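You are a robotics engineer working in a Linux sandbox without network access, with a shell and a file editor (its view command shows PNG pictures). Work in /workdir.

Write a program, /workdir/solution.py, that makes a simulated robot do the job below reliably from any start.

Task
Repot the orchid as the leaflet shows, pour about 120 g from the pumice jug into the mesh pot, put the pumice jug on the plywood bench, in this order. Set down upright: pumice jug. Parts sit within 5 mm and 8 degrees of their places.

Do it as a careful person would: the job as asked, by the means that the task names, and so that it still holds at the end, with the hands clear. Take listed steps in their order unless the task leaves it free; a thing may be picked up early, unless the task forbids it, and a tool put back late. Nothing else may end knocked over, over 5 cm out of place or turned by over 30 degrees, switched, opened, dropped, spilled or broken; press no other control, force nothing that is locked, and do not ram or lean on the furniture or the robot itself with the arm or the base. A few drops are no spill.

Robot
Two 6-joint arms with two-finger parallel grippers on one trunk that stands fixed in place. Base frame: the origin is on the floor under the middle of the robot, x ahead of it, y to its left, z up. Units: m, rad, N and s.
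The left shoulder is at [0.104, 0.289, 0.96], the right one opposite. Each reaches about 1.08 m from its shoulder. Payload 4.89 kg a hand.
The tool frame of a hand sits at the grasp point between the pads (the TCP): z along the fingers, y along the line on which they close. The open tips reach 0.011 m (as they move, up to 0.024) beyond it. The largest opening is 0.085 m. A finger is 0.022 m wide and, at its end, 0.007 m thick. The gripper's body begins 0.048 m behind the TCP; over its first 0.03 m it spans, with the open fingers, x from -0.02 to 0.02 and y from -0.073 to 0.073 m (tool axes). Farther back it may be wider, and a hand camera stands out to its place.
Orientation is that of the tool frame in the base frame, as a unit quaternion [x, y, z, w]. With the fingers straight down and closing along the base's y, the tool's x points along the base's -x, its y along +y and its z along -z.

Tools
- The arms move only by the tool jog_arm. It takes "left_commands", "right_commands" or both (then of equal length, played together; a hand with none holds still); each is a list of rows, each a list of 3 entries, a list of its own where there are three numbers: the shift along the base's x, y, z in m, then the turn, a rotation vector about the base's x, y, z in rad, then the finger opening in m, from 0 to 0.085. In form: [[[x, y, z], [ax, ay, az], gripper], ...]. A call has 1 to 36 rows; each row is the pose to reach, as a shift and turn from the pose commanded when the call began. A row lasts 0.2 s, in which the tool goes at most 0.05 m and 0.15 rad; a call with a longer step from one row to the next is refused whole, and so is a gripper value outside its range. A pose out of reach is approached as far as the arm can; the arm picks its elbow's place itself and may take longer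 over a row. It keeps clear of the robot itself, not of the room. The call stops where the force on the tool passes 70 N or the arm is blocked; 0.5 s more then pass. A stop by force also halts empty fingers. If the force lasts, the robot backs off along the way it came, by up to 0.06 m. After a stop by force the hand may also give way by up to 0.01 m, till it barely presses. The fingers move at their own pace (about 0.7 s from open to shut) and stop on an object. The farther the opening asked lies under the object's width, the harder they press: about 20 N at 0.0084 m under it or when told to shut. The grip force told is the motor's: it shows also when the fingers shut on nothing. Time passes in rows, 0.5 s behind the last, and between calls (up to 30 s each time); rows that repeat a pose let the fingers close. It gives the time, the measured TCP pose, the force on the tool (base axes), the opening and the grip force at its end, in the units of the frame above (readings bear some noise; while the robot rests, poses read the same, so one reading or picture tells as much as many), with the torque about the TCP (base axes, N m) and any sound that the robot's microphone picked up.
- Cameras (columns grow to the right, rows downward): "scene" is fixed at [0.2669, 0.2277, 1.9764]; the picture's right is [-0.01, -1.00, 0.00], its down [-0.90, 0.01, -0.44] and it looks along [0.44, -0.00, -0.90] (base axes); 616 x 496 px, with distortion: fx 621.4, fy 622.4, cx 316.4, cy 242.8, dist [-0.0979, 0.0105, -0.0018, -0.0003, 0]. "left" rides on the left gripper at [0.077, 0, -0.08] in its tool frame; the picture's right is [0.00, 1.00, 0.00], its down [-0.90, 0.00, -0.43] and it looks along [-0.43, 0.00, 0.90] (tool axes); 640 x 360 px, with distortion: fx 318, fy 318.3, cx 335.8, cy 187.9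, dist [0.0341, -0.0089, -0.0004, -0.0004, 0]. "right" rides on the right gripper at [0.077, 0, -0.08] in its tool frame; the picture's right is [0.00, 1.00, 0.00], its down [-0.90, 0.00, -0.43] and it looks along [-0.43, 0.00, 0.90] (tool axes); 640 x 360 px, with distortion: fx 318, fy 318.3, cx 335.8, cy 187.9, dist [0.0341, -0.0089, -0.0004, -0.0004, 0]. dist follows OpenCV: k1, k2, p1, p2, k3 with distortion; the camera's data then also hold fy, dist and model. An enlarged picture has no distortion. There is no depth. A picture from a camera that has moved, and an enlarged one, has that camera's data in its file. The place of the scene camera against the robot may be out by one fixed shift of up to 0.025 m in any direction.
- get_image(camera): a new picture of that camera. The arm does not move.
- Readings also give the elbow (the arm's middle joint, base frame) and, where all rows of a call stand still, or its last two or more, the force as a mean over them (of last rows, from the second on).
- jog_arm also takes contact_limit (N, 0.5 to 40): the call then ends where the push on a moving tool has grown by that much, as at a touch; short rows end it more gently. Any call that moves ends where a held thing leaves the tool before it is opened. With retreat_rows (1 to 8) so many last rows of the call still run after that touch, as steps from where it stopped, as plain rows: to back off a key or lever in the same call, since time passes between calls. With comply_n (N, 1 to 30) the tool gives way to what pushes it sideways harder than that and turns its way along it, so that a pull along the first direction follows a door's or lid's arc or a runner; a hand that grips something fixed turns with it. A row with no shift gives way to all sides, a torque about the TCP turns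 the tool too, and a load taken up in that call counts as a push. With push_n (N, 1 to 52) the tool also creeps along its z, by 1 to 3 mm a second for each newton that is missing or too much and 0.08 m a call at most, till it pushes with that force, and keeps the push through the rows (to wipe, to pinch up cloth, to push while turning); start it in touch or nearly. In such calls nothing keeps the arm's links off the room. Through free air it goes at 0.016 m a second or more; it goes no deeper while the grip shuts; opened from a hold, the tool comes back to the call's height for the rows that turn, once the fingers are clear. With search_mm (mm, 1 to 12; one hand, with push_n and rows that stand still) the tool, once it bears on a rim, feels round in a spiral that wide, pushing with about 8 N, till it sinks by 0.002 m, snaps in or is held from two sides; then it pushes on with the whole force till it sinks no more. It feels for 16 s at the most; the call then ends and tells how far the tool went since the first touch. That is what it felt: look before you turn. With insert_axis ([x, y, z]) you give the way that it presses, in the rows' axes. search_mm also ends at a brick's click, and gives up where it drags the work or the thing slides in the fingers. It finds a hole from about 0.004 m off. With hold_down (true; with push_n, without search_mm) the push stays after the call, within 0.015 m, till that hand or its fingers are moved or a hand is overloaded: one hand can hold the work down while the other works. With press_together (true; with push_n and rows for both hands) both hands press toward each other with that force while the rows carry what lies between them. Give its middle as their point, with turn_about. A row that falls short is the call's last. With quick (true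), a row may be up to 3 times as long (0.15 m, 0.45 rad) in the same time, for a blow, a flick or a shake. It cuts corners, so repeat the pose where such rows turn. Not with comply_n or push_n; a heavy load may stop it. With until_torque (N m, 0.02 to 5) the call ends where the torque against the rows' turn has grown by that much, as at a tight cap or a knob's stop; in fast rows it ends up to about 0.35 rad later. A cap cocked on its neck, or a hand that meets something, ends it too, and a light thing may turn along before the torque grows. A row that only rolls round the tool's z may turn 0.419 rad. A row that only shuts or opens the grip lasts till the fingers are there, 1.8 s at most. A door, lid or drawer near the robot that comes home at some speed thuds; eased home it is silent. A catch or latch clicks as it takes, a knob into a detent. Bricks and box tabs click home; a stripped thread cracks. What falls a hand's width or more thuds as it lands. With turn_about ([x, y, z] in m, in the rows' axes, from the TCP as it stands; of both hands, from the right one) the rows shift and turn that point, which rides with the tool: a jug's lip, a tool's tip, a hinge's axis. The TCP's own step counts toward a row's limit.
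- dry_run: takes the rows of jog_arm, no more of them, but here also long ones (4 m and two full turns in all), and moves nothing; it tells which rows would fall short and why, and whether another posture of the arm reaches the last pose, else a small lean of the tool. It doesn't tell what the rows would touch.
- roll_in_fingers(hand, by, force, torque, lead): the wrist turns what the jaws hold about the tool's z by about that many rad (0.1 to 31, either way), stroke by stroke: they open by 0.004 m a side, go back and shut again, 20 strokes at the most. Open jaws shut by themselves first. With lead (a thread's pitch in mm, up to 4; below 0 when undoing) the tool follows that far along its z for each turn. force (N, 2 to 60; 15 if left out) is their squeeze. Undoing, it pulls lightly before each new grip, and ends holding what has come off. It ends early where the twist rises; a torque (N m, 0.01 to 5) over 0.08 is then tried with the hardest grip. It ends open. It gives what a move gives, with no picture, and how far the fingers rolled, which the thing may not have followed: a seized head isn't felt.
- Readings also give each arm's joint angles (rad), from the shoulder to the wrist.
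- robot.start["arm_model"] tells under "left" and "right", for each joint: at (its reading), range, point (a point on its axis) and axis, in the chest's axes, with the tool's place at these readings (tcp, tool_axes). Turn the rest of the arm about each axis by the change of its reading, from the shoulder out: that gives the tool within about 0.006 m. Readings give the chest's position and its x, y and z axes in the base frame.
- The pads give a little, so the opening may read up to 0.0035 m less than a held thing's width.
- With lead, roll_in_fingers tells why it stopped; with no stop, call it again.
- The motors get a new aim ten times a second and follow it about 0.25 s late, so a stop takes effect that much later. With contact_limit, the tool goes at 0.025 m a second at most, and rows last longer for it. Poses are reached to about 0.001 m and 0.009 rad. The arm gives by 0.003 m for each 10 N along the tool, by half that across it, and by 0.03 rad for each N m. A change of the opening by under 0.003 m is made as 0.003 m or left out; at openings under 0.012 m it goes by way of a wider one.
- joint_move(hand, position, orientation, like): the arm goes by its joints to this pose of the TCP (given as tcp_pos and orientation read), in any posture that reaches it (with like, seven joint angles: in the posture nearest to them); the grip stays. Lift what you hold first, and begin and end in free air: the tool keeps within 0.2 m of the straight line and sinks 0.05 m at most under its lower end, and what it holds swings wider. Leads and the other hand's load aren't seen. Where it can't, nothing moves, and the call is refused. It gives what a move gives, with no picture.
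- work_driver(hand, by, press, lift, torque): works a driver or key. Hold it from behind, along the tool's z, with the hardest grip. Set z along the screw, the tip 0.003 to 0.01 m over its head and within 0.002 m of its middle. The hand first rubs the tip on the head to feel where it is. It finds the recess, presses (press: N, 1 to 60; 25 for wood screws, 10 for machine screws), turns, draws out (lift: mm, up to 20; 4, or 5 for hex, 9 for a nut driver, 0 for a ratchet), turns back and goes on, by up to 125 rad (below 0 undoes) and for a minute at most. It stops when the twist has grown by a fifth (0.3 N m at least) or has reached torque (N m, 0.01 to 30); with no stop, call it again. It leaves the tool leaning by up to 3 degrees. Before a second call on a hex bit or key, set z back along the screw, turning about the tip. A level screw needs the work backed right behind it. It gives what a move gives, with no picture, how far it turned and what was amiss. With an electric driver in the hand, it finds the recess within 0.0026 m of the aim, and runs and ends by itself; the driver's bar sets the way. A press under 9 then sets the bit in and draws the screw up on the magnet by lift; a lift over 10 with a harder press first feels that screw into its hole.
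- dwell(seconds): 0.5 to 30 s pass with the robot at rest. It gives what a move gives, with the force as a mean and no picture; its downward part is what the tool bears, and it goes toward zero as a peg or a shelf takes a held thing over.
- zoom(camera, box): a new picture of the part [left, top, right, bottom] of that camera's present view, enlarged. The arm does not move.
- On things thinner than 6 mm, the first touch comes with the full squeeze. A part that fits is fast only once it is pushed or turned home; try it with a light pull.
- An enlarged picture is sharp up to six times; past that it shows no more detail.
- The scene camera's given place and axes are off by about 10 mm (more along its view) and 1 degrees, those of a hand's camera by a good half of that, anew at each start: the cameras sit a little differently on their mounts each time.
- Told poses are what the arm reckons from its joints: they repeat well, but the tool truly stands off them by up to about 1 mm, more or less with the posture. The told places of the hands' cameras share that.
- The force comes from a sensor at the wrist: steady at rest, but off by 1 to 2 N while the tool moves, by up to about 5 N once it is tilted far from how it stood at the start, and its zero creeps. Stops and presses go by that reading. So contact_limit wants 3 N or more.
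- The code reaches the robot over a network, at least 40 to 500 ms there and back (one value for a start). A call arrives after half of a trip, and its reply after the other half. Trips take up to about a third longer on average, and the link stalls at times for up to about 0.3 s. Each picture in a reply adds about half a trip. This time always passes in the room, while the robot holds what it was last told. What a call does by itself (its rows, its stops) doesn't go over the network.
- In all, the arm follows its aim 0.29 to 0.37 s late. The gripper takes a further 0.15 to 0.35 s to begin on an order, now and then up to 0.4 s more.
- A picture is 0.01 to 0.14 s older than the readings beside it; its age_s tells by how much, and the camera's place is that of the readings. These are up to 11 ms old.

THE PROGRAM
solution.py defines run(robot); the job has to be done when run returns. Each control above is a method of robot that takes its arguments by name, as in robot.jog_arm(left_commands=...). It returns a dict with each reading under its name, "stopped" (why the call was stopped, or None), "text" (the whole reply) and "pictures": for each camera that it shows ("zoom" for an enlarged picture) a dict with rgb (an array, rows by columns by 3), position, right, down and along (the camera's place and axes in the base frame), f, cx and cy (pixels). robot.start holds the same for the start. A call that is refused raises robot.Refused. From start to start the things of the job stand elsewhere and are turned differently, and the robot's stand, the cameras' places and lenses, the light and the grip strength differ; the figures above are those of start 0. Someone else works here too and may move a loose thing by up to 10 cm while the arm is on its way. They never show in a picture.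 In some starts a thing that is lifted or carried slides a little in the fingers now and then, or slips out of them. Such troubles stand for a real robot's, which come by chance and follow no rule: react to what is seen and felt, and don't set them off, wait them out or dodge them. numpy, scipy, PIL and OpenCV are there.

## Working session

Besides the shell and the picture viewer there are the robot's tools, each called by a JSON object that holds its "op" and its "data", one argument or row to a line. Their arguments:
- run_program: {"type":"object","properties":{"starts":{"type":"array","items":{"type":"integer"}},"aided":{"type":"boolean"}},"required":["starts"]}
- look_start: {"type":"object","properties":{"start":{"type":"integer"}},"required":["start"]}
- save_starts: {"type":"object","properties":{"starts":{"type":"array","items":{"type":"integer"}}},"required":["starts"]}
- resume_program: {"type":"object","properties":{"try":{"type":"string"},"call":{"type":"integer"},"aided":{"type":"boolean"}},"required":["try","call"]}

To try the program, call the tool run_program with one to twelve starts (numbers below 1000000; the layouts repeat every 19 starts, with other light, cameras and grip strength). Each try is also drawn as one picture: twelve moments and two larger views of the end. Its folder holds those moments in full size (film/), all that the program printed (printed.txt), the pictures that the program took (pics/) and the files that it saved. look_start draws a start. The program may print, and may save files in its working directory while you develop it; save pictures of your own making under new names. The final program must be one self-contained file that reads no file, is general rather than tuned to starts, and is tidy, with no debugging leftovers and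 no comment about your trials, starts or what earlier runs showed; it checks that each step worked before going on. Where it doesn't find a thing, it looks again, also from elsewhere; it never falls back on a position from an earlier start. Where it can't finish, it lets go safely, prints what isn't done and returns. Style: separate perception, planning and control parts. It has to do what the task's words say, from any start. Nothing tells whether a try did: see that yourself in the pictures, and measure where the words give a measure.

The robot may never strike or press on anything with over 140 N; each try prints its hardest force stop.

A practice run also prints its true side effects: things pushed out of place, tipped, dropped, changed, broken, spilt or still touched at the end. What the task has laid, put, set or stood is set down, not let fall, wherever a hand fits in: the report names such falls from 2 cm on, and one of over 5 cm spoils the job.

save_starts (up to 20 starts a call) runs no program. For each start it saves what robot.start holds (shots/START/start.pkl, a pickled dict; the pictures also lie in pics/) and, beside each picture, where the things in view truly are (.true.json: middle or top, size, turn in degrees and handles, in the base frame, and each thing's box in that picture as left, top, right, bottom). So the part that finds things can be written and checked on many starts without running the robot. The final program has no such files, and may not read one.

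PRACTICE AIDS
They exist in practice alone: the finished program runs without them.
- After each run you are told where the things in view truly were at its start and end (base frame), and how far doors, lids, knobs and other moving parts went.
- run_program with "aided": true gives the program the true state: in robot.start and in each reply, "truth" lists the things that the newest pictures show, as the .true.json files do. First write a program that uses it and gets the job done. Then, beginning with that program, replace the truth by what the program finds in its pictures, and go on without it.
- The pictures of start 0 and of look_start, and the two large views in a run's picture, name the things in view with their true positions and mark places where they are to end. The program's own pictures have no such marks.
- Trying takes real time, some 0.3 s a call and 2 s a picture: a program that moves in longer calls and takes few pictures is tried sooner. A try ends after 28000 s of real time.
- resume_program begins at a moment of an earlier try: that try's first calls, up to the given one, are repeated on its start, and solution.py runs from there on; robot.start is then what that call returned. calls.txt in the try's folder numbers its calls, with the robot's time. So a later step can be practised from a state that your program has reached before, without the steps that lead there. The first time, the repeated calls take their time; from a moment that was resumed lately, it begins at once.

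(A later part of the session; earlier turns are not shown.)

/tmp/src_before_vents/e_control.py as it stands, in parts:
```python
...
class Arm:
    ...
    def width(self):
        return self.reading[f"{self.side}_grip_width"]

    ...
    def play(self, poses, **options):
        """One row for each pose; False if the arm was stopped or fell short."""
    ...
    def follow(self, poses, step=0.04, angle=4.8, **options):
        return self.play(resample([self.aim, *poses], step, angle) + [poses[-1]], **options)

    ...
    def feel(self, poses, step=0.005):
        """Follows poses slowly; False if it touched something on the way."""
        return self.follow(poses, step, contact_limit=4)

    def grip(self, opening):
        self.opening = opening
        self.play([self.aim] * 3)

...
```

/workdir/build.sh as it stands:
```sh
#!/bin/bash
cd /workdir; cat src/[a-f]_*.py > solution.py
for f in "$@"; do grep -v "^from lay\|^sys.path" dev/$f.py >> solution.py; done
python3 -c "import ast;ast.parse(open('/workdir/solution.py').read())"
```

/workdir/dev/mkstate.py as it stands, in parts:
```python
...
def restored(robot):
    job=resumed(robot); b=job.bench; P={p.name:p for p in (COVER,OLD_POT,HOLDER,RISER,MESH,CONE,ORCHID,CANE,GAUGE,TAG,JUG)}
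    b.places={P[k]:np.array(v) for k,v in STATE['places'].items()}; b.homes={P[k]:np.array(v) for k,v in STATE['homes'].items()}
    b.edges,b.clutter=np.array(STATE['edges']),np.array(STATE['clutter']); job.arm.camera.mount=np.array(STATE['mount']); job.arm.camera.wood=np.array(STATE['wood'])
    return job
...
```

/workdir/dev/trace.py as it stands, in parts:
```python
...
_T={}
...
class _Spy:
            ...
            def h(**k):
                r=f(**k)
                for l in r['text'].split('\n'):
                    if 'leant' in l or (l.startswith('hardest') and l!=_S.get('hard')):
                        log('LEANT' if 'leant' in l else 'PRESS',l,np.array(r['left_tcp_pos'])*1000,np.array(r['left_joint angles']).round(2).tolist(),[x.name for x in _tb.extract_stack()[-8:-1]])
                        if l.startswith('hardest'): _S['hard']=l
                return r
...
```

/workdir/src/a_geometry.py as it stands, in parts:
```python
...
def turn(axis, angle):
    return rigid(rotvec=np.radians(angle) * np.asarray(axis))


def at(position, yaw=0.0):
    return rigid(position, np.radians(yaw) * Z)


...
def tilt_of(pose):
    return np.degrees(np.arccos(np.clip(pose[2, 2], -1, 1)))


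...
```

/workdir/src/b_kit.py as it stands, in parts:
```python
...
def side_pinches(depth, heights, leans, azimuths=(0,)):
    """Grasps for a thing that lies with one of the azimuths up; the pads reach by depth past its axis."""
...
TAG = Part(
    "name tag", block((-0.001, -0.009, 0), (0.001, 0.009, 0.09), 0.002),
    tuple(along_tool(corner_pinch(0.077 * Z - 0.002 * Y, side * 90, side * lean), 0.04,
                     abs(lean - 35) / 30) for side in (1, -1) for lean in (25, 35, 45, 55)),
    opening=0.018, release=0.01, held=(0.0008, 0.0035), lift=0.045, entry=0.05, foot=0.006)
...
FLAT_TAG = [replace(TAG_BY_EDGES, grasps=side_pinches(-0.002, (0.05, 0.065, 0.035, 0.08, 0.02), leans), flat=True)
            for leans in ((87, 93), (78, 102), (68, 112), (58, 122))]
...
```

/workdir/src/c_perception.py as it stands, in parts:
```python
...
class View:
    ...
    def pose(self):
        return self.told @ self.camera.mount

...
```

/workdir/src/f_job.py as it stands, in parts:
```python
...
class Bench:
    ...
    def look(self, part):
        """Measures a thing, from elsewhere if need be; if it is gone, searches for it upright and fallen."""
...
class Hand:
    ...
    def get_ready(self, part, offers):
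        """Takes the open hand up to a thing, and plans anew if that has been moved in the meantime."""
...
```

{"op": "run_program", "data": {
  "starts": [1,2,4,7,0,8,10,14],
  "aided": true
}}

```text
start 1: the program ran to its end; ended at 1382 s after 358 calls; force stops 0; side effects: none; picture: runs/095_start1/film.png
truly, at the start (base frame, m): pot riser middle [0.619, 0.126, 0.75], turned -97.0 degrees; mesh pot middle [0.782, 0.061, 0.793], turned 93.0 degrees; air cone middle [0.621, 0.257, 0.764], turned -49.0 degrees; potbound orchid middle [0.742, 0.499, 0.869], turned -90.0 degrees; green cane middle [0.638, 0.448, 0.846], turned -90.0 degrees; water level gauge middle [0.635, 0.401, 0.791], turned -90.0 degrees; yellow name tag middle [0.636, 0.351, 0.791], turned -90.0 degrees; pumice jug middle [0.62, -0.018, 0.803], turned -82.0 degrees; plywood bench top [0.86, -0.079, 0.74], turned -90.0 degrees; green riser middle [0.65, -0.206, 0.807], turned -90.0 degrees; red riser middle [0.65, -0.154, 0.784], turned -90.0 degrees; outgrown clear pot middle [0.742, 0.494, 0.776], turned -90.0 degrees; blue riser middle [0.65, -0.258, 0.799], turned -90.0 degrees; glazed cover pot middle [0.78, 0.261, 0.798], turned -90.0 degrees
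truly, at the end (base frame, m): mesh pot middle [0.781, 0.259, 0.821], turned -90.0 degrees; air cone middle [0.781, 0.258, 0.796], turned -44.0 degrees; potbound orchid middle [0.781, 0.264, 0.902], turned -91.0 degrees; green cane middle [0.83, 0.258, 0.932], turned -92.0 degrees; water level gauge middle [0.759, 0.22, 0.877], turned -90.0 degrees; yellow name tag middle [0.758, 0.302, 0.887], turned -153.0 degrees; pumice jug middle [0.62, -0.018, 0.803], turned -82.0 degrees; plywood bench top [0.86, -0.079, 0.74], turned -90.0 degrees; yellow riser middle [0.65, -0.31, 0.792], turned -90.0 degrees; pressure gauge middle [0.65, -0.362, 0.771], turned -90.0 degrees; blue riser middle [0.65, -0.258, 0.799], turned -90.0 degrees; nozzle strainer middle [0.65, -0.439, 0.759], turned -90.0 degrees; nozzle strainer middle [0.65, -0.484, 0.759], turned -90.0 degrees; green riser middle [0.65, -0.206, 0.807], turned -90.0 degrees
While placing the name tag: the name tag is not in the hand.
While placing the name tag: dropped on purpose.
While placing the name tag: the arm did not get through (stopped in row 22 (left hand): the held thing left the tool; the commanded pose is now the measured one).
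[]

start 2: the program ran to its end; ended at 969 s after 277 calls; force stops 0; side effects: none; picture: runs/095_start2/film.png
truly, at the start (base frame, m): pot riser middle [0.613, 0.027, 0.75], turned -88.0 degrees; mesh pot middle [0.849, -0.107, 0.793], turned -166.0 degrees; air cone middle [0.916, 0.288, 0.764], turned 63.0 degrees; potbound orchid middle [0.735, 0.388, 0.869], turned -103.0 degrees; green cane middle [0.638, 0.348, 0.846], turned -90.0 degrees; water level gauge middle [0.635, 0.301, 0.791], turned -90.0 degrees; yellow name tag middle [0.636, 0.251, 0.791], turned -90.0 degrees; pumice jug middle [0.636, -0.101, 0.803], turned 180.0 degrees; plywood bench top [0.86, -0.179, 0.74], turned -90.0 degrees; outgrown clear pot middle [0.734, 0.384, 0.776], turned -103.0 degrees; glazed cover pot middle [0.78, 0.161, 0.798], turned -90.0 degrees; green riser middle [0.65, -0.306, 0.807], turned -90.0 degrees; red riser middle [0.65, -0.254, 0.784], turned -90.0 degrees
truly, at the end (base frame, m): mesh pot middle [0.78, 0.161, 0.821], turned -90.0 degrees; potbound orchid middle [0.78, 0.165, 0.902], turned -91.0 degrees; green cane middle [0.829, 0.159, 0.932], turned -97.0 degrees; water level gauge middle [0.759, 0.121, 0.877], turned -91.0 degrees; yellow name tag middle [0.703, 0.269, 0.741], turned -167.0 degrees; pumice jug middle [0.636, -0.101, 0.803], turned 180.0 degrees; plywood bench top [0.86, -0.179, 0.74], turned -90.0 degrees; blue riser middle [0.65, -0.358, 0.799], turned -90.0 degrees; yellow riser middle [0.65, -0.41, 0.792], turned -90.0 degrees; green riser middle [0.65, -0.306, 0.807], turned -90.0 degrees; pressure gauge middle [0.65, -0.462, 0.771], turned -90.0 degrees; red riser middle [0.65, -0.254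, 0.784], turned -90.0 degrees
While placing the name tag: dropped on purpose.
While placing the name tag: the name tag is not in the hand.
While placing the name tag: the name tag is not in the hand.
While placing the name tag: the name tag is not in the hand.
While placing the name tag: the name tag is not in the hand.
While placing the name tag: the name tag is not in the hand.
['placing the name tag', 'pouring the pumice', 'setting the jug down']

start 4: the program ran to its end; ended at 1200 s after 294 calls; force stops 0; side effects: rp cover is still touched; picture: runs/095_start4/film.png
truly, at the start (base frame, m): pot riser middle [0.561, 0.068, 0.75], turned 163.0 degrees; mesh pot middle [0.761, 0.061, 0.793], turned -107.0 degrees; air cone middle [0.599, 0.194, 0.764], turned -157.0 degrees; potbound orchid middle [0.767, 0.494, 0.869], turned -96.0 degrees; green cane middle [0.588, 0.449, 0.846], turned -90.0 degrees; water level gauge middle [0.585, 0.401, 0.791], turned -90.0 degrees; yellow name tag middle [0.586, 0.351, 0.791], turned -90.0 degrees; pumice jug middle [0.575, -0.068, 0.803], turned 173.0 degrees; plywood bench top [0.81, -0.079, 0.74], turned -90.0 degrees; green riser middle [0.6, -0.206, 0.807], turned -90.0 degrees; red riser middle [0.6, -0.154, 0.784], turned -90.0 degrees; blue riser middle [0.6, -0.258, 0.799], turned -90.0 degrees; yellow riser middle [0.6, -0.31, 0.792], turned -90.0 degrees
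truly, at the end (base frame, m): pot riser middle [0.741, 0.252, 0.758], turned 147.0 degrees; mesh pot middle [0.74, 0.255, 0.821], turned -94.0 degrees; potbound orchid middle [0.741, 0.256, 0.902], turned -94.0 degrees; green cane middle [0.788, 0.248, 0.932], turned -85.0 degrees; water level gauge middle [0.716, 0.216, 0.877], turned -94.0 degrees; yellow name tag middle [0.644, 0.258, 0.741], turned -177.0 degrees; pumice jug middle [0.575, -0.068, 0.803], turned 173.0 degrees; plywood bench top [0.81, -0.079, 0.74], turned -90.0 degrees; glazed cover pot middle [0.741, 0.253, 0.798], turned -94.0 degrees; outgrown clear pot middle [0.766, 0.49, 0.776], turned -96.0 degrees; leaflet middle [0.973, 0.24, 0.873], turned -94.0 degrees; yellow riser middle [0.6, -0.31, 0.792], turned -90.0 degrees; pressure gauge middle [0.6, -0.362, 0.771], turned -90.0 degrees; blue riser middle [0.6, -0.258, 0.799], turned -90.0 degrees; nozzle strainer middle [0.6, -0.439, 0.759], turned -90.0 degrees; nozzle strainer middle [0.6, -0.484, 0.759], turned -90.0 degrees
While placing the name tag: dropped on purpose.
While placing the name tag: the name tag is not in the hand.
While placing the name tag: the name tag is not in the hand.
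While placing the name tag: the fingers met something on their way to the name tag.
While placing the name tag: the name tag is not in the hand.
While placing the name tag: the name tag is not in the hand.
['placing the name tag', 'pouring the pumice', 'setting the jug down']

start 7: the program ran to its end; ended at 662 s after 191 calls; force stops 0; side effects: none; picture: runs/095_start7/film.png
truly, at the start (base frame, m): pot riser middle [0.528, 0.074, 0.75], turned -95.0 degrees; mesh pot middle [0.685, -0.109, 0.793], turned -75.0 degrees; air cone middle [0.626, 0.027, 0.764], turned -89.0 degrees; potbound orchid middle [0.733, 0.372, 0.869], turned -122.0 degrees; green cane middle [0.538, 0.349, 0.846], turned -90.0 degrees; water level gauge middle [0.535, 0.301, 0.791], turned -90.0 degrees; yellow name tag middle [0.536, 0.251, 0.791], turned -90.0 degrees; pumice jug middle [0.454, -0.132, 0.803], turned -119.0 degrees; plywood bench top [0.76, -0.179, 0.74], turned -90.0 degrees; glazed cover pot middle [0.68, 0.161, 0.798], turned -90.0 degrees; outgrown clear pot middle [0.731, 0.368, 0.776], turned -122.0 degrees; green riser middle [0.55, -0.306, 0.807], turned -90.0 degrees; red riser middle [0.55, -0.254, 0.784], turned -90.0 degrees
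truly, at the end (base frame, m): mesh pot middle [0.679, 0.162, 0.821], turned -90.0 degrees; potbound orchid middle [0.68, 0.166, 0.902], turned -90.0 degrees; green cane middle [0.727, 0.163, 0.932], turned -77.0 degrees; water level gauge middle [0.658, 0.122, 0.877], turned -89.0 degrees; yellow name tag middle [0.656, 0.205, 0.887], turned -152.0 degrees; pumice jug middle [0.454, -0.132, 0.803], turned -119.0 degrees; plywood bench top [0.76, -0.179, 0.74], turned -90.0 degrees; green riser middle [0.55, -0.306, 0.807], turned -90.0 degrees; red riser middle [0.55, -0.254, 0.784], turned -90.0 degrees
While placing the name tag: dropped on purpose.
[]

start 0: the program ran to its end; ended at 945 s after 280 calls; force stops 0; side effects: none; picture: runs/095_start0/film.png
truly, at the start (base frame, m): pot riser middle [0.803, 0.106, 0.75], turned -85.0 degrees; mesh pot middle [1.034, -0.022, 0.793], turned -64.0 degrees; air cone middle [0.72, 0.225, 0.764], turned -78.0 degrees; potbound orchid middle [0.818, 0.441, 0.869], turned -89.0 degrees; green cane middle [0.738, 0.448, 0.846], turned -90.0 degrees; water level gauge middle [0.735, 0.401, 0.791], turned -90.0 degrees; yellow name tag middle [0.736, 0.351, 0.791], turned -90.0 degrees; pumice jug middle [0.76, -0.043, 0.803], turned 111.0 degrees; plywood bench top [0.96, -0.079, 0.74], turned -90.0 degrees
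truly, at the end (base frame, m): mesh pot middle [0.883, 0.259, 0.821], turned -90.0 degrees; potbound orchid middle [0.883, 0.263, 0.902], turned -90.0 degrees; green cane middle [0.93, 0.259, 0.932], turned -98.0 degrees; water level gauge middle [0.862, 0.219, 0.877], turned -90.0 degrees; yellow name tag middle [0.86, 0.303, 0.887], turned 28.0 degrees; pumice jug middle [0.76, -0.043, 0.803], turned 111.0 degrees; plywood bench top [0.96, -0.079, 0.74], turned -90.0 degrees; yellow riser middle [0.75, -0.31, 0.792], turned -90.0 degrees; pressure gauge middle [0.75, -0.362, 0.771], turned -90.0 degrees
While placing the name tag: dropped on purpose.
[]

start 8: the program ran to its end; ended at 986 s after 273 calls; force stops 0; side effects: none; picture: runs/095_start8/film.png
truly, at the start (base frame, m): pot riser middle [0.501, 0.01, 0.75], turned -35.0 degrees; mesh pot middle [0.708, -0.065, 0.793], turned 175.0 degrees; air cone middle [0.483, 0.226, 0.764], turned -15.0 degrees; potbound orchid middle [0.763, 0.454, 0.869], turned -80.0 degrees; green cane middle [0.538, 0.399, 0.846], turned -90.0 degrees; water level gauge middle [0.535, 0.351, 0.791], turned -90.0 degrees; yellow name tag middle [0.536, 0.301, 0.791], turned -90.0 degrees; pumice jug middle [0.694, 0.069, 0.803], turned -1.0 degrees; outgrown clear pot middle [0.764, 0.45, 0.776], turned -80.0 degrees; red riser middle [0.55, -0.204, 0.784], turned -90.0 degrees; green riser middle [0.55, -0.256, 0.807], turned -90.0 degrees; glazed cover pot middle [0.68, 0.211, 0.798], turned -90.0 degrees; blue riser middle [0.55, -0.308, 0.799], turned -90.0 degrees
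truly, at the end (base frame, m): mesh pot middle [0.679, 0.211, 0.821], turned -90.0 degrees; potbound orchid middle [0.682, 0.214, 0.902], turned -93.0 degrees; green cane middle [0.726, 0.211, 0.932], turned -82.0 degrees; water level gauge middle [0.657, 0.171, 0.877], turned -90.0 degrees; yellow name tag middle [0.656, 0.255, 0.887], turned 28.0 degrees; pumice jug middle [0.694, 0.069, 0.803], turned -1.0 degrees; plywood bench top [0.76, -0.129, 0.74], turned -90.0 degrees; yellow riser middle [0.55, -0.36, 0.792], turned -90.0 degrees; blue riser middle [0.55, -0.308, 0.799], turned -90.0 degrees; pressure gauge middle [0.55, -0.412, 0.771], turned -90.0 degrees; green riser middle [0.55, -0.256, 0.807], turned -90.0 degrees; nozzle strainer middle [0.55, -0.489, 0.759], turned -90.0 degrees; glazed cover pot middle [0.68, 0.211, 0.798], turned -90.0 degrees
While placing the name tag: dropped on purpose.
While placing the name tag: the name tag is not in the hand.
[]

start 10: the program ran to its end; ended at 614 s after 191 calls; force stops 0; side effects: none; picture: runs/095_start10/film.png
truly, at the start (base frame, m): pot riser middle [0.616, 0.078, 0.75], turned -89.0 degrees; mesh pot middle [0.823, 0.034, 0.793], turned 90.0 degrees; air cone middle [0.548, 0.402, 0.764], turned -74.0 degrees; potbound orchid middle [0.716, 0.42, 0.869], turned -73.0 degrees; green cane middle [0.638, 0.398, 0.846], turned -90.0 degrees; water level gauge middle [0.635, 0.351, 0.791], turned -90.0 degrees; yellow name tag middle [0.636, 0.301, 0.791], turned -90.0 degrees; pumice jug middle [0.627, -0.059, 0.803], turned 73.0 degrees; plywood bench top [0.86, -0.129, 0.74], turned -90.0 degrees
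truly, at the end (base frame, m): mesh pot middle [0.78, 0.212, 0.821], turned -90.0 degrees; potbound orchid middle [0.779, 0.214, 0.902], turned -90.0 degrees; green cane middle [0.827, 0.212, 0.932], turned -90.0 degrees; water level gauge middle [0.759, 0.172, 0.877], turned -90.0 degrees; yellow name tag middle [0.757, 0.254, 0.887], turned -151.0 degrees; pumice jug middle [0.627, -0.059, 0.803], turned 73.0 degrees; plywood bench top [0.86, -0.129, 0.74], turned -90.0 degrees; blue riser middle [0.65, -0.308, 0.799], turned -90.0 degrees; green riser middle [0.65, -0.256, 0.807], turned -90.0 degrees
While placing the name tag: dropped on purpose.
[]

start 14: the program ran to its end; ended at 977 s after 304 calls; force stops 0; side effects: none; picture: runs/095_start14/film.png
truly, at the start (base frame, m): pot riser middle [0.668, 0.067, 0.75], turned -65.0 degrees; mesh pot middle [0.88, 0.016, 0.793], turned -90.0 degrees; air cone middle [0.666, 0.181, 0.764], turned 46.0 degrees; potbound orchid middle [0.846, 0.405, 0.869], turned -87.0 degrees; green cane middle [0.688, 0.399, 0.846], turned -90.0 degrees; water level gauge middle [0.685, 0.351, 0.791], turned -90.0 degrees; yellow name tag middle [0.686, 0.301, 0.791], turned -90.0 degrees; pumice jug middle [0.688, -0.08, 0.803], turned 88.0 degrees; plywood bench top [0.91, -0.129, 0.74], turned -90.0 degrees; green riser middle [0.7, -0.256, 0.807], turned -90.0 degrees; red riser middle [0.7, -0.204, 0.784], turned -90.0 degrees; blue riser middle [0.7, -0.308, 0.799], turned -90.0 degrees; yellow riser middle [0.7, -0.36, 0.792], turned -90.0 degrees
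truly, at the end (base frame, m): mesh pot middle [0.831, 0.211, 0.821], turned -90.0 degrees; potbound orchid middle [0.832, 0.215, 0.902], turned -90.0 degrees; green cane middle [0.878, 0.21, 0.932], turned -107.0 degrees; water level gauge middle [0.81, 0.171, 0.877], turned -62.0 degrees; yellow name tag middle [0.755, 0.31, 0.741], turned -93.0 degrees; pumice jug middle [0.688, -0.08, 0.803], turned 88.0 degrees; plywood bench top [0.91, -0.129, 0.74], turned -90.0 degrees; yellow riser middle [0.7, -0.36, 0.792], turned -90.0 degrees; blue riser middle [0.7, -0.308, 0.799], turned -90.0 degrees; pressure gauge middle [0.7, -0.412, 0.771], turned -90.0 degrees; green riser middle [0.7, -0.256, 0.807], turned -90.0 degrees
While placing the name tag: the name tag is not in the hand.
While placing the name tag: dropped on purpose.
While placing the name tag: the name tag is not in the hand.
While placing the name tag: the name tag is not in the hand.
While placing the name tag: the name tag is not in the hand.
While placing the name tag: the name tag is not in the hand.
['placing the name tag', 'pouring the pumice', 'setting the jug down']
```

```bash
cd /workdir/runs; for s in 2 14 4 1 8 0; do echo "== $s"; sed -n '/DROPPED/,$p' 095_start$s/log.txt | grep -v "MISSED\|search\|TRUE" | sed 's/the commanded pose is now the measured one//; s/name tag //; s/(left hand): the held thing//' | cut -c1-170 | head -14; done
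```

```text
== 2
  587 DROPPED 0.8 [736.9 212.7 891.9] yaw 127.6 tilt 2.7
  587 MISHAP dropped on purpose | w 0.0 [723.5 203.1 983.1] yaw -142.2 tilt 147.7 None
  734 look [693.3 221.2 740.4] yaw 25.2 tilt 89.8 su 0.98
  763 MISHAP the is not in the hand | w 0.0108 [686.5 245.4 765.5] yaw 104.6 tilt 177.2 None
  792 look [698.2 222.4 740.3] yaw 24.8 tilt 89.9 su 1.00
  814 MISHAP the is not in the hand | w 0.0113 [687.1 261.1 765.7] yaw 106.3 tilt 177.2 None
  843 look [701.8 223.3 740.3] yaw 12.5 tilt 90.0 su 1.00
  863 MISHAP the is not in the hand | w 0.0108 [686.3 276.3 765.7] yaw 105.6 tilt 176.9 None
  889 look [704.6 223.9 740.3] yaw 32.4 tilt 89.8 su 1.00
  909 MISHAP the is not in the hand | w 0.0108 [687.1 291.4 765.4] yaw 104.7 tilt 177.3 None
  935 look [709.8 225.1 740.2] yaw -117.3 tilt 89.8 su 1.00
  956 MISHAP the is not in the hand | w 0.0103 [692.9 293.0 765.6] yaw 103.8 tilt 177.4 None
== 14
  681 DROPPED 0.42 [726.1 285.6 891.8] yaw 159.5 tilt 3.2
  681 MISHAP dropped on purpose | w 0.0 [722.4 273.2 986.7] yaw 69.3 tilt 158.1 None
  815 look [797.5 295.8 740.6] yaw -6.7 tilt 89.6 su 0.85
  833 MISHAP the is not in the hand | w 0.0108 [727.4 295.3 766.3] yaw 180.0 tilt 177.4 None
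  856 look [798.1 299.8 740.6] yaw -10.9 tilt 89.5 su 0.78
  874 MISHAP the is not in the hand | w 0.0116 [728.5 301.5 766.1] yaw 178.8 tilt 177.5 None
  902 look [799.1 303.5 740.7] yaw 106.5 tilt 89.8 su 0.80
  920 MISHAP the is not in the hand | w 0.0112 [744.9 306.0 766.0] yaw 177.5 tilt 177.0 None
  948 look [799.8 307.9 741.6] yaw 85.1 tilt 89.9 su 0.78
  964 MISHAP the is not in the hand | w 0.0104 [730.2 315.3 766.3] yaw 176.6 tilt 173.0 None
== 4
  564 DROPPED 0.56 [647.2 327.8 891.8] yaw 148.4 tilt 5.2
  564 MISHAP dropped on purpose | w 0.0 [640.9 316.9 983.7] yaw -121.7 tilt 150.2 None
  722 look [641.9 309.7 740.8] yaw -138.3 tilt 88.5 su 0.78
  742 MISHAP the is not in the hand | w 0.0107 [642.0 312.6 766.6] yaw -82.1 tilt 146.4 None
  791 look [641.5 306.2 740.8] yaw -159.7 tilt 89.5 su 0.68
  791 GIVE 0.004 name tag
  814 MISHAP the is not in the hand | w 0.0111 [642.7 309.2 766.5] yaw -82.0 tilt 147.4 None
  906 look [642.2 303.3 740.6] yaw 173.4 tilt 89.9 su 0.88
  906 GIVE 0.004 name tag
  925 MISHAP the fingers met something on their way to the | w 0.03 [640.7 305.3 818.1] yaw -84.9 tilt 147.9 None
 1022 look [642.2 303.4 740.6] yaw -175.6 tilt 90.0 su 0.94
 1022 GIVE 0.01 name tag
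 1070 MISHAP the is not in the hand | w 0.0107 [642.5 302.5 766.8] yaw -84.7 tilt 157.9 None
 1150 look [641.1 302.9 740.8] yaw 39.4 tilt 90.2 su 0.75
== 1
  721 DROPPED 0.4 [675.8 335.1 892.8] yaw 158.2 tilt 2.9
  721 MISHAP dropped on purpose | w 0.0 [671.5 322.4 987.7] yaw 68.1 tilt 157.8 None
  897 look [668.2 370.0 741.4] yaw 134.9 tilt 90.1 su 0.82
  930   took w 0.0177 F 21.8 tool [710.5 426.0 809.7] yaw 52.9 tilt 177.0
  935 MISHAP the arm did not get through (stopped in row 22  left the tool; ) | w 0.0112 [614.9 419.9 832.0] yaw 136.1 tilt 179.3 stopped in row 22 (left hand): the held 
 1160 look [620.9 363.0 778.3] yaw -34.8 tilt 89.9 su 0.99
 1195   took w 0.018 F 21.2 tool [651.3 426.5 845.4] yaw 64.7 tilt 176.8
 1217   lowered feels 2 [ 0.3 -0.1  1.8] tilt 90
 1244 look [659.9 377.0 776.4] yaw 67.0 tilt 89.1 su 0.75
 1268   took w 0.018 F 21.9 tool [595.7 312.4 841.8] yaw 45.9 tilt 130.9
 1299   lowered feels 4 [-1.8 -0.1  0.9] tilt 0
 1318 look [634.6 352.2 744.9] yaw 179.4 tilt 0.8 su 0.99
 1339   took w 0.002 F 16.0 tool [633.4 331.5 879.3] yaw -90.1 tilt 145.3
 1357   lowered feels 2 [-0.1  0.2 -2.1] tilt 0
== 8
  562 DROPPED 0.37 [567.5 288.1 892.1] yaw 162.1 tilt 4.1
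  562 MISHAP dropped on purpose | w 0.0 [565.1 273.6 983.6] yaw -108.8 tilt 148.9 None
  819 look [547.2 232.3 749.3] yaw 173.8 tilt 90.1 su 0.68
  859 MISHAP the is not in the hand | w 0.0 [539.1 160.7 817.9] yaw -96.1 tilt 150.4 stopped in row 8  left the tool; 
  885 look [547.2 238.3 749.2] yaw 173.7 tilt 90.0 su 0.72
  921   took w 0.0019 F 24.7 tool [538.7 166.3 818.9] yaw -95.9 tilt 150.1
  957   lowered feels 2 [-0.   0.2  0. ] tilt 0
  981 look [655.1 254.4 842.5] yaw -61.8 tilt 1.4 su 0.92 0.92 0.88 0.70 SEAT [1.1 0.3 0.1] -179.8 0.45 True
== 0
  620 DROPPED 0.71 [826.6 316.3 893.0] yaw 134.4 tilt 3.8
  620 MISHAP dropped on purpose | w 0.0 [815.4 306.5 984.5] yaw -135.3 tilt 148.7 None
  753 look [788.8 280.9 741.5] yaw -130.6 tilt 90.2 su 0.99
  774   took w 0.0176 F 20.5 tool [750.9 295.3 809.4] yaw 158.6 tilt 176.8
  790   lowered feels 2 [ 0.2 -0.2  0.8] tilt 90
  814 look [762.1 373.7 777.1] yaw -73.5 tilt 89.2 su 0.79
  836   took w 0.0181 F 20.0 tool [695.5 311.9 842.4] yaw 45.5 tilt 130.7
  856   lowered feels 2 [-0.6  0.6 -0.1] tilt 0
  872 look [735.3 350.4 745.8] yaw -3.5 tilt 0.9 su 0.93
  891   took w 0.0021 F 14.0 tool [738.4 370.7 881.0] yaw -92.8 tilt 144.7
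  916   lowered feels 2 [-0.2 -0.4 -1.7] tilt 1
  939 look [861.7 301.9 842.8] yaw 117.8 tilt 2.7 su 0.90 0.90 0.92 0.68 SEAT [ 0.4 -0.4 -0.3] -0.1 0.5 True
```

```bash
cd /workdir; awk '$2>730 && $2<765' runs/095_start2/calls.txt | tr '\n' ';'; ls runs/095_start2/d03* | xargs -n1 basename | tail -5; cat > dev/x_resc.py <<'E'

def run(robot):
    _T.update({t['name']:t for t in robot.start.get('truth') or []})
    job=restored(_Spy(robot)); b,h,a=job.bench,job.hand,job.arm
    for lean,press,sq in VARIANTS:
        b.look(TAG); part=replace(FLAT_TAG[0],grasps=side_pinches(-0.002,(0.05,0.065,0.035),(lean,180-lean)),squeeze=sq)
        try: plan=h.get_ready(TAG,lambda sp:[(part,[(b.places[TAG],0)])])
        except Failed as e: print(lean,press,e); continue
        a.feel(plan.approach); a.feel([at(-0.006*Z)@plan.approach[-1]],0.001); z0=a.pose()[2,3]; f0=a.reading['left_wrist_force'][2]
        down=at(-press*Z)@a.aim; a.play([down]*3); z1=a.pose()[2,3]; f1=a.reading['left_wrist_force'][2]
        a.grip(sq); z2=a.pose()[2,3]; f2=a.reading['left_wrist_force'][2]; w=a.width(); w2=None
        up=at(0.012*Z)@a.aim; a.follow([up],0.005); w1=a.width()
        if w1>0.015:
            for k in range(3): a.follow([at((0,0.03,0))@up@turn(Z,25),up@turn(Z,-25),up])
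            w2=a.width()
        a.feel([at(-0.011*Z+press*Z)@up],0.002); a.grip(0.03); a.follow([at(0.05*Z)@a.aim],0.02)
        print(lean,press,sq,f'z {z0*1000:.1f} {z1*1000:.1f} {z2*1000:.1f} f {f0:.1f} {f1:.1f} {f2:.1f} w',w,w1,w2,'tilt',round(180-tilt_of(plan.approach[-1]),1))
VARIANTS=[(87,0,0.011),(87,0.002,0.011),(87,0.004,0.011),(78,0,0.011),(78,0.003,0.011),(87,0.003,0.016),(87,0,0.016),(68,0.003,0.011),(90,0.003,0.011)]
E
python3 dev/mkstate.py '095_start2/d036*'; ./build.sh trace resume state x_resc
```

```text
207 730.6 s jog_arm;208 733.9 s jog_arm;209 734.2 s zoom;210 747.5 s jog_arm;211 754.5 s jog_arm;212 754.8 s zoom;213 758.8 s jog_arm;214 761.0 s jog_arm;215 762.9 s jog_arm;d035_scan_nametag.pkl
d036_look_nametag.pkl
d037_near_nametag.pkl
d038_look_nametag.pkl
d039_near_nametag.pkl
```

```bash
cd /workdir && ls && cat build.sh && ls dev && cat dev/x_resc.py && wc -l src/*
```

```text
build.sh
dev
mont.py
pics
runs
shots
solution.py
src
start0
#!/bin/bash
cd /workdir; cat src/[a-f]_*.py > solution.py
for f in "$@"; do grep -v "^from lay\|^sys.path" dev/$f.py >> solution.py; done
python3 -c "import ast;ast.parse(open('/workdir/solution.py').read())"
aided.py
ba0.py
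ba1.py
cal.pkl
dat.py
e1.py
e10.py
e11.py
e12.py
e13.py
e14.py
e15.py
e16.py
e2.py
e3.py
e4.py
e5.py
e6.py
e7.py
e8.py
e9.py
final_a.txt
gauge0.py
last_trace.txt
lay.py
lib0.py
lib1.py
logs.py
ls.sh
meas.py
mkstate.py
mkworlds.py
mont.py
o.png
off.py
orch1.py
orch2.py
orch3.py
orch4.py
pt.py
pushcover.py
r237.py
resume.py
sim.py
state.py
sum.sh
t1.py
t2.py
t5.py
t_207.py
t_230.py
t_237.py
t_al.py
t_all.py
t_bench.py
t_cal.py
t_cone.py
t_cone2.py
t_cone3.py
t_cov.py
t_cover.py
t_cur.py
t_dbg.py
t_dbg2.py
t_dbg3.py
t_dbg4.py
t_facets.py
t_fall.py
t_ff.py
t_foot.py
t_g.py
t_hand.py
t_jug.py
t_kin.py
t_l.py
t_l2.py
t_look.py
t_m.py
t_meshstat.py
t_moved.py
t_ms.py
t_orc.py
t_pg.py
t_plan.py
t_pour.py
t_ris.py
t_seat.py
t_show.py
t_show2.py
t_su.py
t_tag1.py
t_tag2.py
t_tag3.py
t_up.py
t_v.py
t_vent.py
t_vent2.py
t_w.py
t_why.py
trace.py
vis0.py
world0.py
worlds.pkl
x1.py
x2.py
x_drop.py
x_dry.py
x_fall.py
x_grip.py
x_land.py
x_lay.py
x_orc.py
x_peek.py
x_pour.py
x_resc.py
x_reseat.py
x_survey.py
x_tag.py
x_tagoff.py
x_torque.py

def run(robot):
    _T.update({t['name']:t for t in robot.start.get('truth') or []})
    job=restored(_Spy(robot)); b,h,a=job.bench,job.hand,job.arm
    for lean,press,sq in VARIANTS:
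        b.look(TAG); part=replace(FLAT_TAG[0],grasps=side_pinches(-0.002,(0.05,0.065,0.035),(lean,180-lean)),squeeze=sq)
        try: plan=h.get_ready(TAG,lambda sp:[(part,[(b.places[TAG],0)])])
        except Failed as e: print(lean,press,e); continue
        a.feel(plan.approach); a.feel([at(-0.006*Z)@plan.approach[-1]],0.001); z0=a.pose()[2,3]; f0=a.reading['left_wrist_force'][2]
        down=at(-press*Z)@a.aim; a.play([down]*3); z1=a.pose()[2,3]; f1=a.reading['left_wrist_force'][2]
        a.grip(sq); z2=a.pose()[2,3]; f2=a.reading['left_wrist_force'][2]; w=a.width(); w2=None
        up=at(0.012*Z)@a.aim; a.follow([up],0.005); w1=a.width()
        if w1>0.015:
            for k in range(3): a.follow([at((0,0.03,0))@up@turn(Z,25),up@turn(Z,-25),up])
            w2=a.width()
        a.feel([at(-0.011*Z+press*Z)@up],0.002); a.grip(0.03); a.follow([at(0.05*Z)@a.aim],0.02)
        print(lean,press,sq,f'z {z0*1000:.1f} {z1*1000:.1f} {z2*1000:.1f} f {f0:.1f} {f1:.1f} {f2:.1f} w',w,w1,w2,'tilt',round(180-tilt_of(plan.approach[-1]),1))
VARIANTS=[(87,0,0.011),(87,0.002,0.011),(87,0.004,0.011),(78,0,0.011),(78,0.003,0.011),(87,0.003,0.016),(87,0,0.016),(68,0.003,0.011),(90,0.003,0.011)]
   144 src/a_geometry.py
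   201 src/b_kit.py
   549 src/c_perception.py
   409 src/d_planning.py
    74 src/e_control.py
   556 src/f_job.py
  1933 total
```

{"op": "resume_program", "data": {
  "try": "095_start2",
  "call": 209,
  "aided": true
}}

```text
start 2: the program ran to its end; ended at 1296 s after 174 calls; force stops 0; side effects: none; picture: runs/096_start2/film.png
truly, at the start (base frame, m): pot riser middle [0.613, 0.027, 0.75], turned -88.0 degrees; mesh pot middle [0.849, -0.107, 0.793], turned -166.0 degrees; air cone middle [0.916, 0.288, 0.764], turned 63.0 degrees; potbound orchid middle [0.735, 0.388, 0.869], turned -103.0 degrees; green cane middle [0.638, 0.348, 0.846], turned -90.0 degrees; water level gauge middle [0.635, 0.301, 0.791], turned -90.0 degrees; yellow name tag middle [0.636, 0.251, 0.791], turned -90.0 degrees; pumice jug middle [0.636, -0.101, 0.803], turned 180.0 degrees; plywood bench top [0.86, -0.179, 0.74], turned -90.0 degrees; outgrown clear pot middle [0.734, 0.384, 0.776], turned -103.0 degrees; glazed cover pot middle [0.78, 0.161, 0.798], turned -90.0 degrees; green riser middle [0.65, -0.306, 0.807], turned -90.0 degrees; red riser middle [0.65, -0.254, 0.784], turned -90.0 degrees
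truly, at the end (base frame, m): mesh pot middle [0.78, 0.161, 0.821], turned -90.0 degrees; potbound orchid middle [0.78, 0.165, 0.902], turned -91.0 degrees; green cane middle [0.829, 0.159, 0.932], turned -97.0 degrees; water level gauge middle [0.759, 0.121, 0.877], turned -91.0 degrees; yellow name tag middle [0.729, 0.276, 0.741], turned -164.0 degrees; pumice jug middle [0.636, -0.101, 0.803], turned 180.0 degrees; plywood bench top [0.86, -0.179, 0.74], turned -90.0 degrees; outgrown clear pot middle [0.734, 0.384, 0.776], turned -103.0 degrees; glazed cover pot middle [0.78, 0.161, 0.798], turned -90.0 degrees; leaflet middle [1.076, 0.173, 0.873], turned -86.0 degrees; blue riser middle [0.65, -0.358, 0.799], turned -90.0 degrees; yellow riser middle [0.65, -0.41, 0.792], turned -90.0 degrees; green riser middle [0.65, -0.306, 0.807], turned -90.0 degrees; pressure gauge middle [0.65, -0.462, 0.771], turned -90.0 degrees; red riser middle [0.65, -0.254, 0.784], turned -90.0 degrees
87 0 0.011 z 763.8 763.8 765.7 f 0.6 0.3 3.8 w 0.0108 0.0108 None tilt 3.0
87 0.002 0.011 z 763.8 763.7 765.8 f 1.0 4.3 2.9 w 0.0115 0.0115 None tilt 3.1
87 0.004 0.011 z 763.5 763.4 765.5 f 0.8 8.7 13.6 w 0.0103 0.0113 None tilt 2.7
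78 0 0.011 z 764.9 764.9 765.4 f 1.3 0.9 2.4 w 0.018 0.018 0.018 tilt 11.8
78 0.003 0.011 z 765.1 764.6 765.5 f 1.1 6.2 7.5 w 0.018 0.018 0.018 tilt 11.9
87 0.003 0.016 z 763.4 763.3 764.7 f 0.7 6.8 9.9 w 0.0163 0.0144 None tilt 2.8
87 0 0.016 z 763.4 763.5 765.6 f 0.6 0.6 4.3 w 0.0163 0.0163 0.0163 tilt 2.7
68 0.003 0.011 z 765.5 765.3 766.1 f 1.5 7.2 9.7 w 0.018 0.018 0.018 tilt 21.8
90 0.003 0.011 z 763.0 763.0 765.1 f 0.7 6.2 2.5 w 0.0115 0.0113 None tilt 0.2
```

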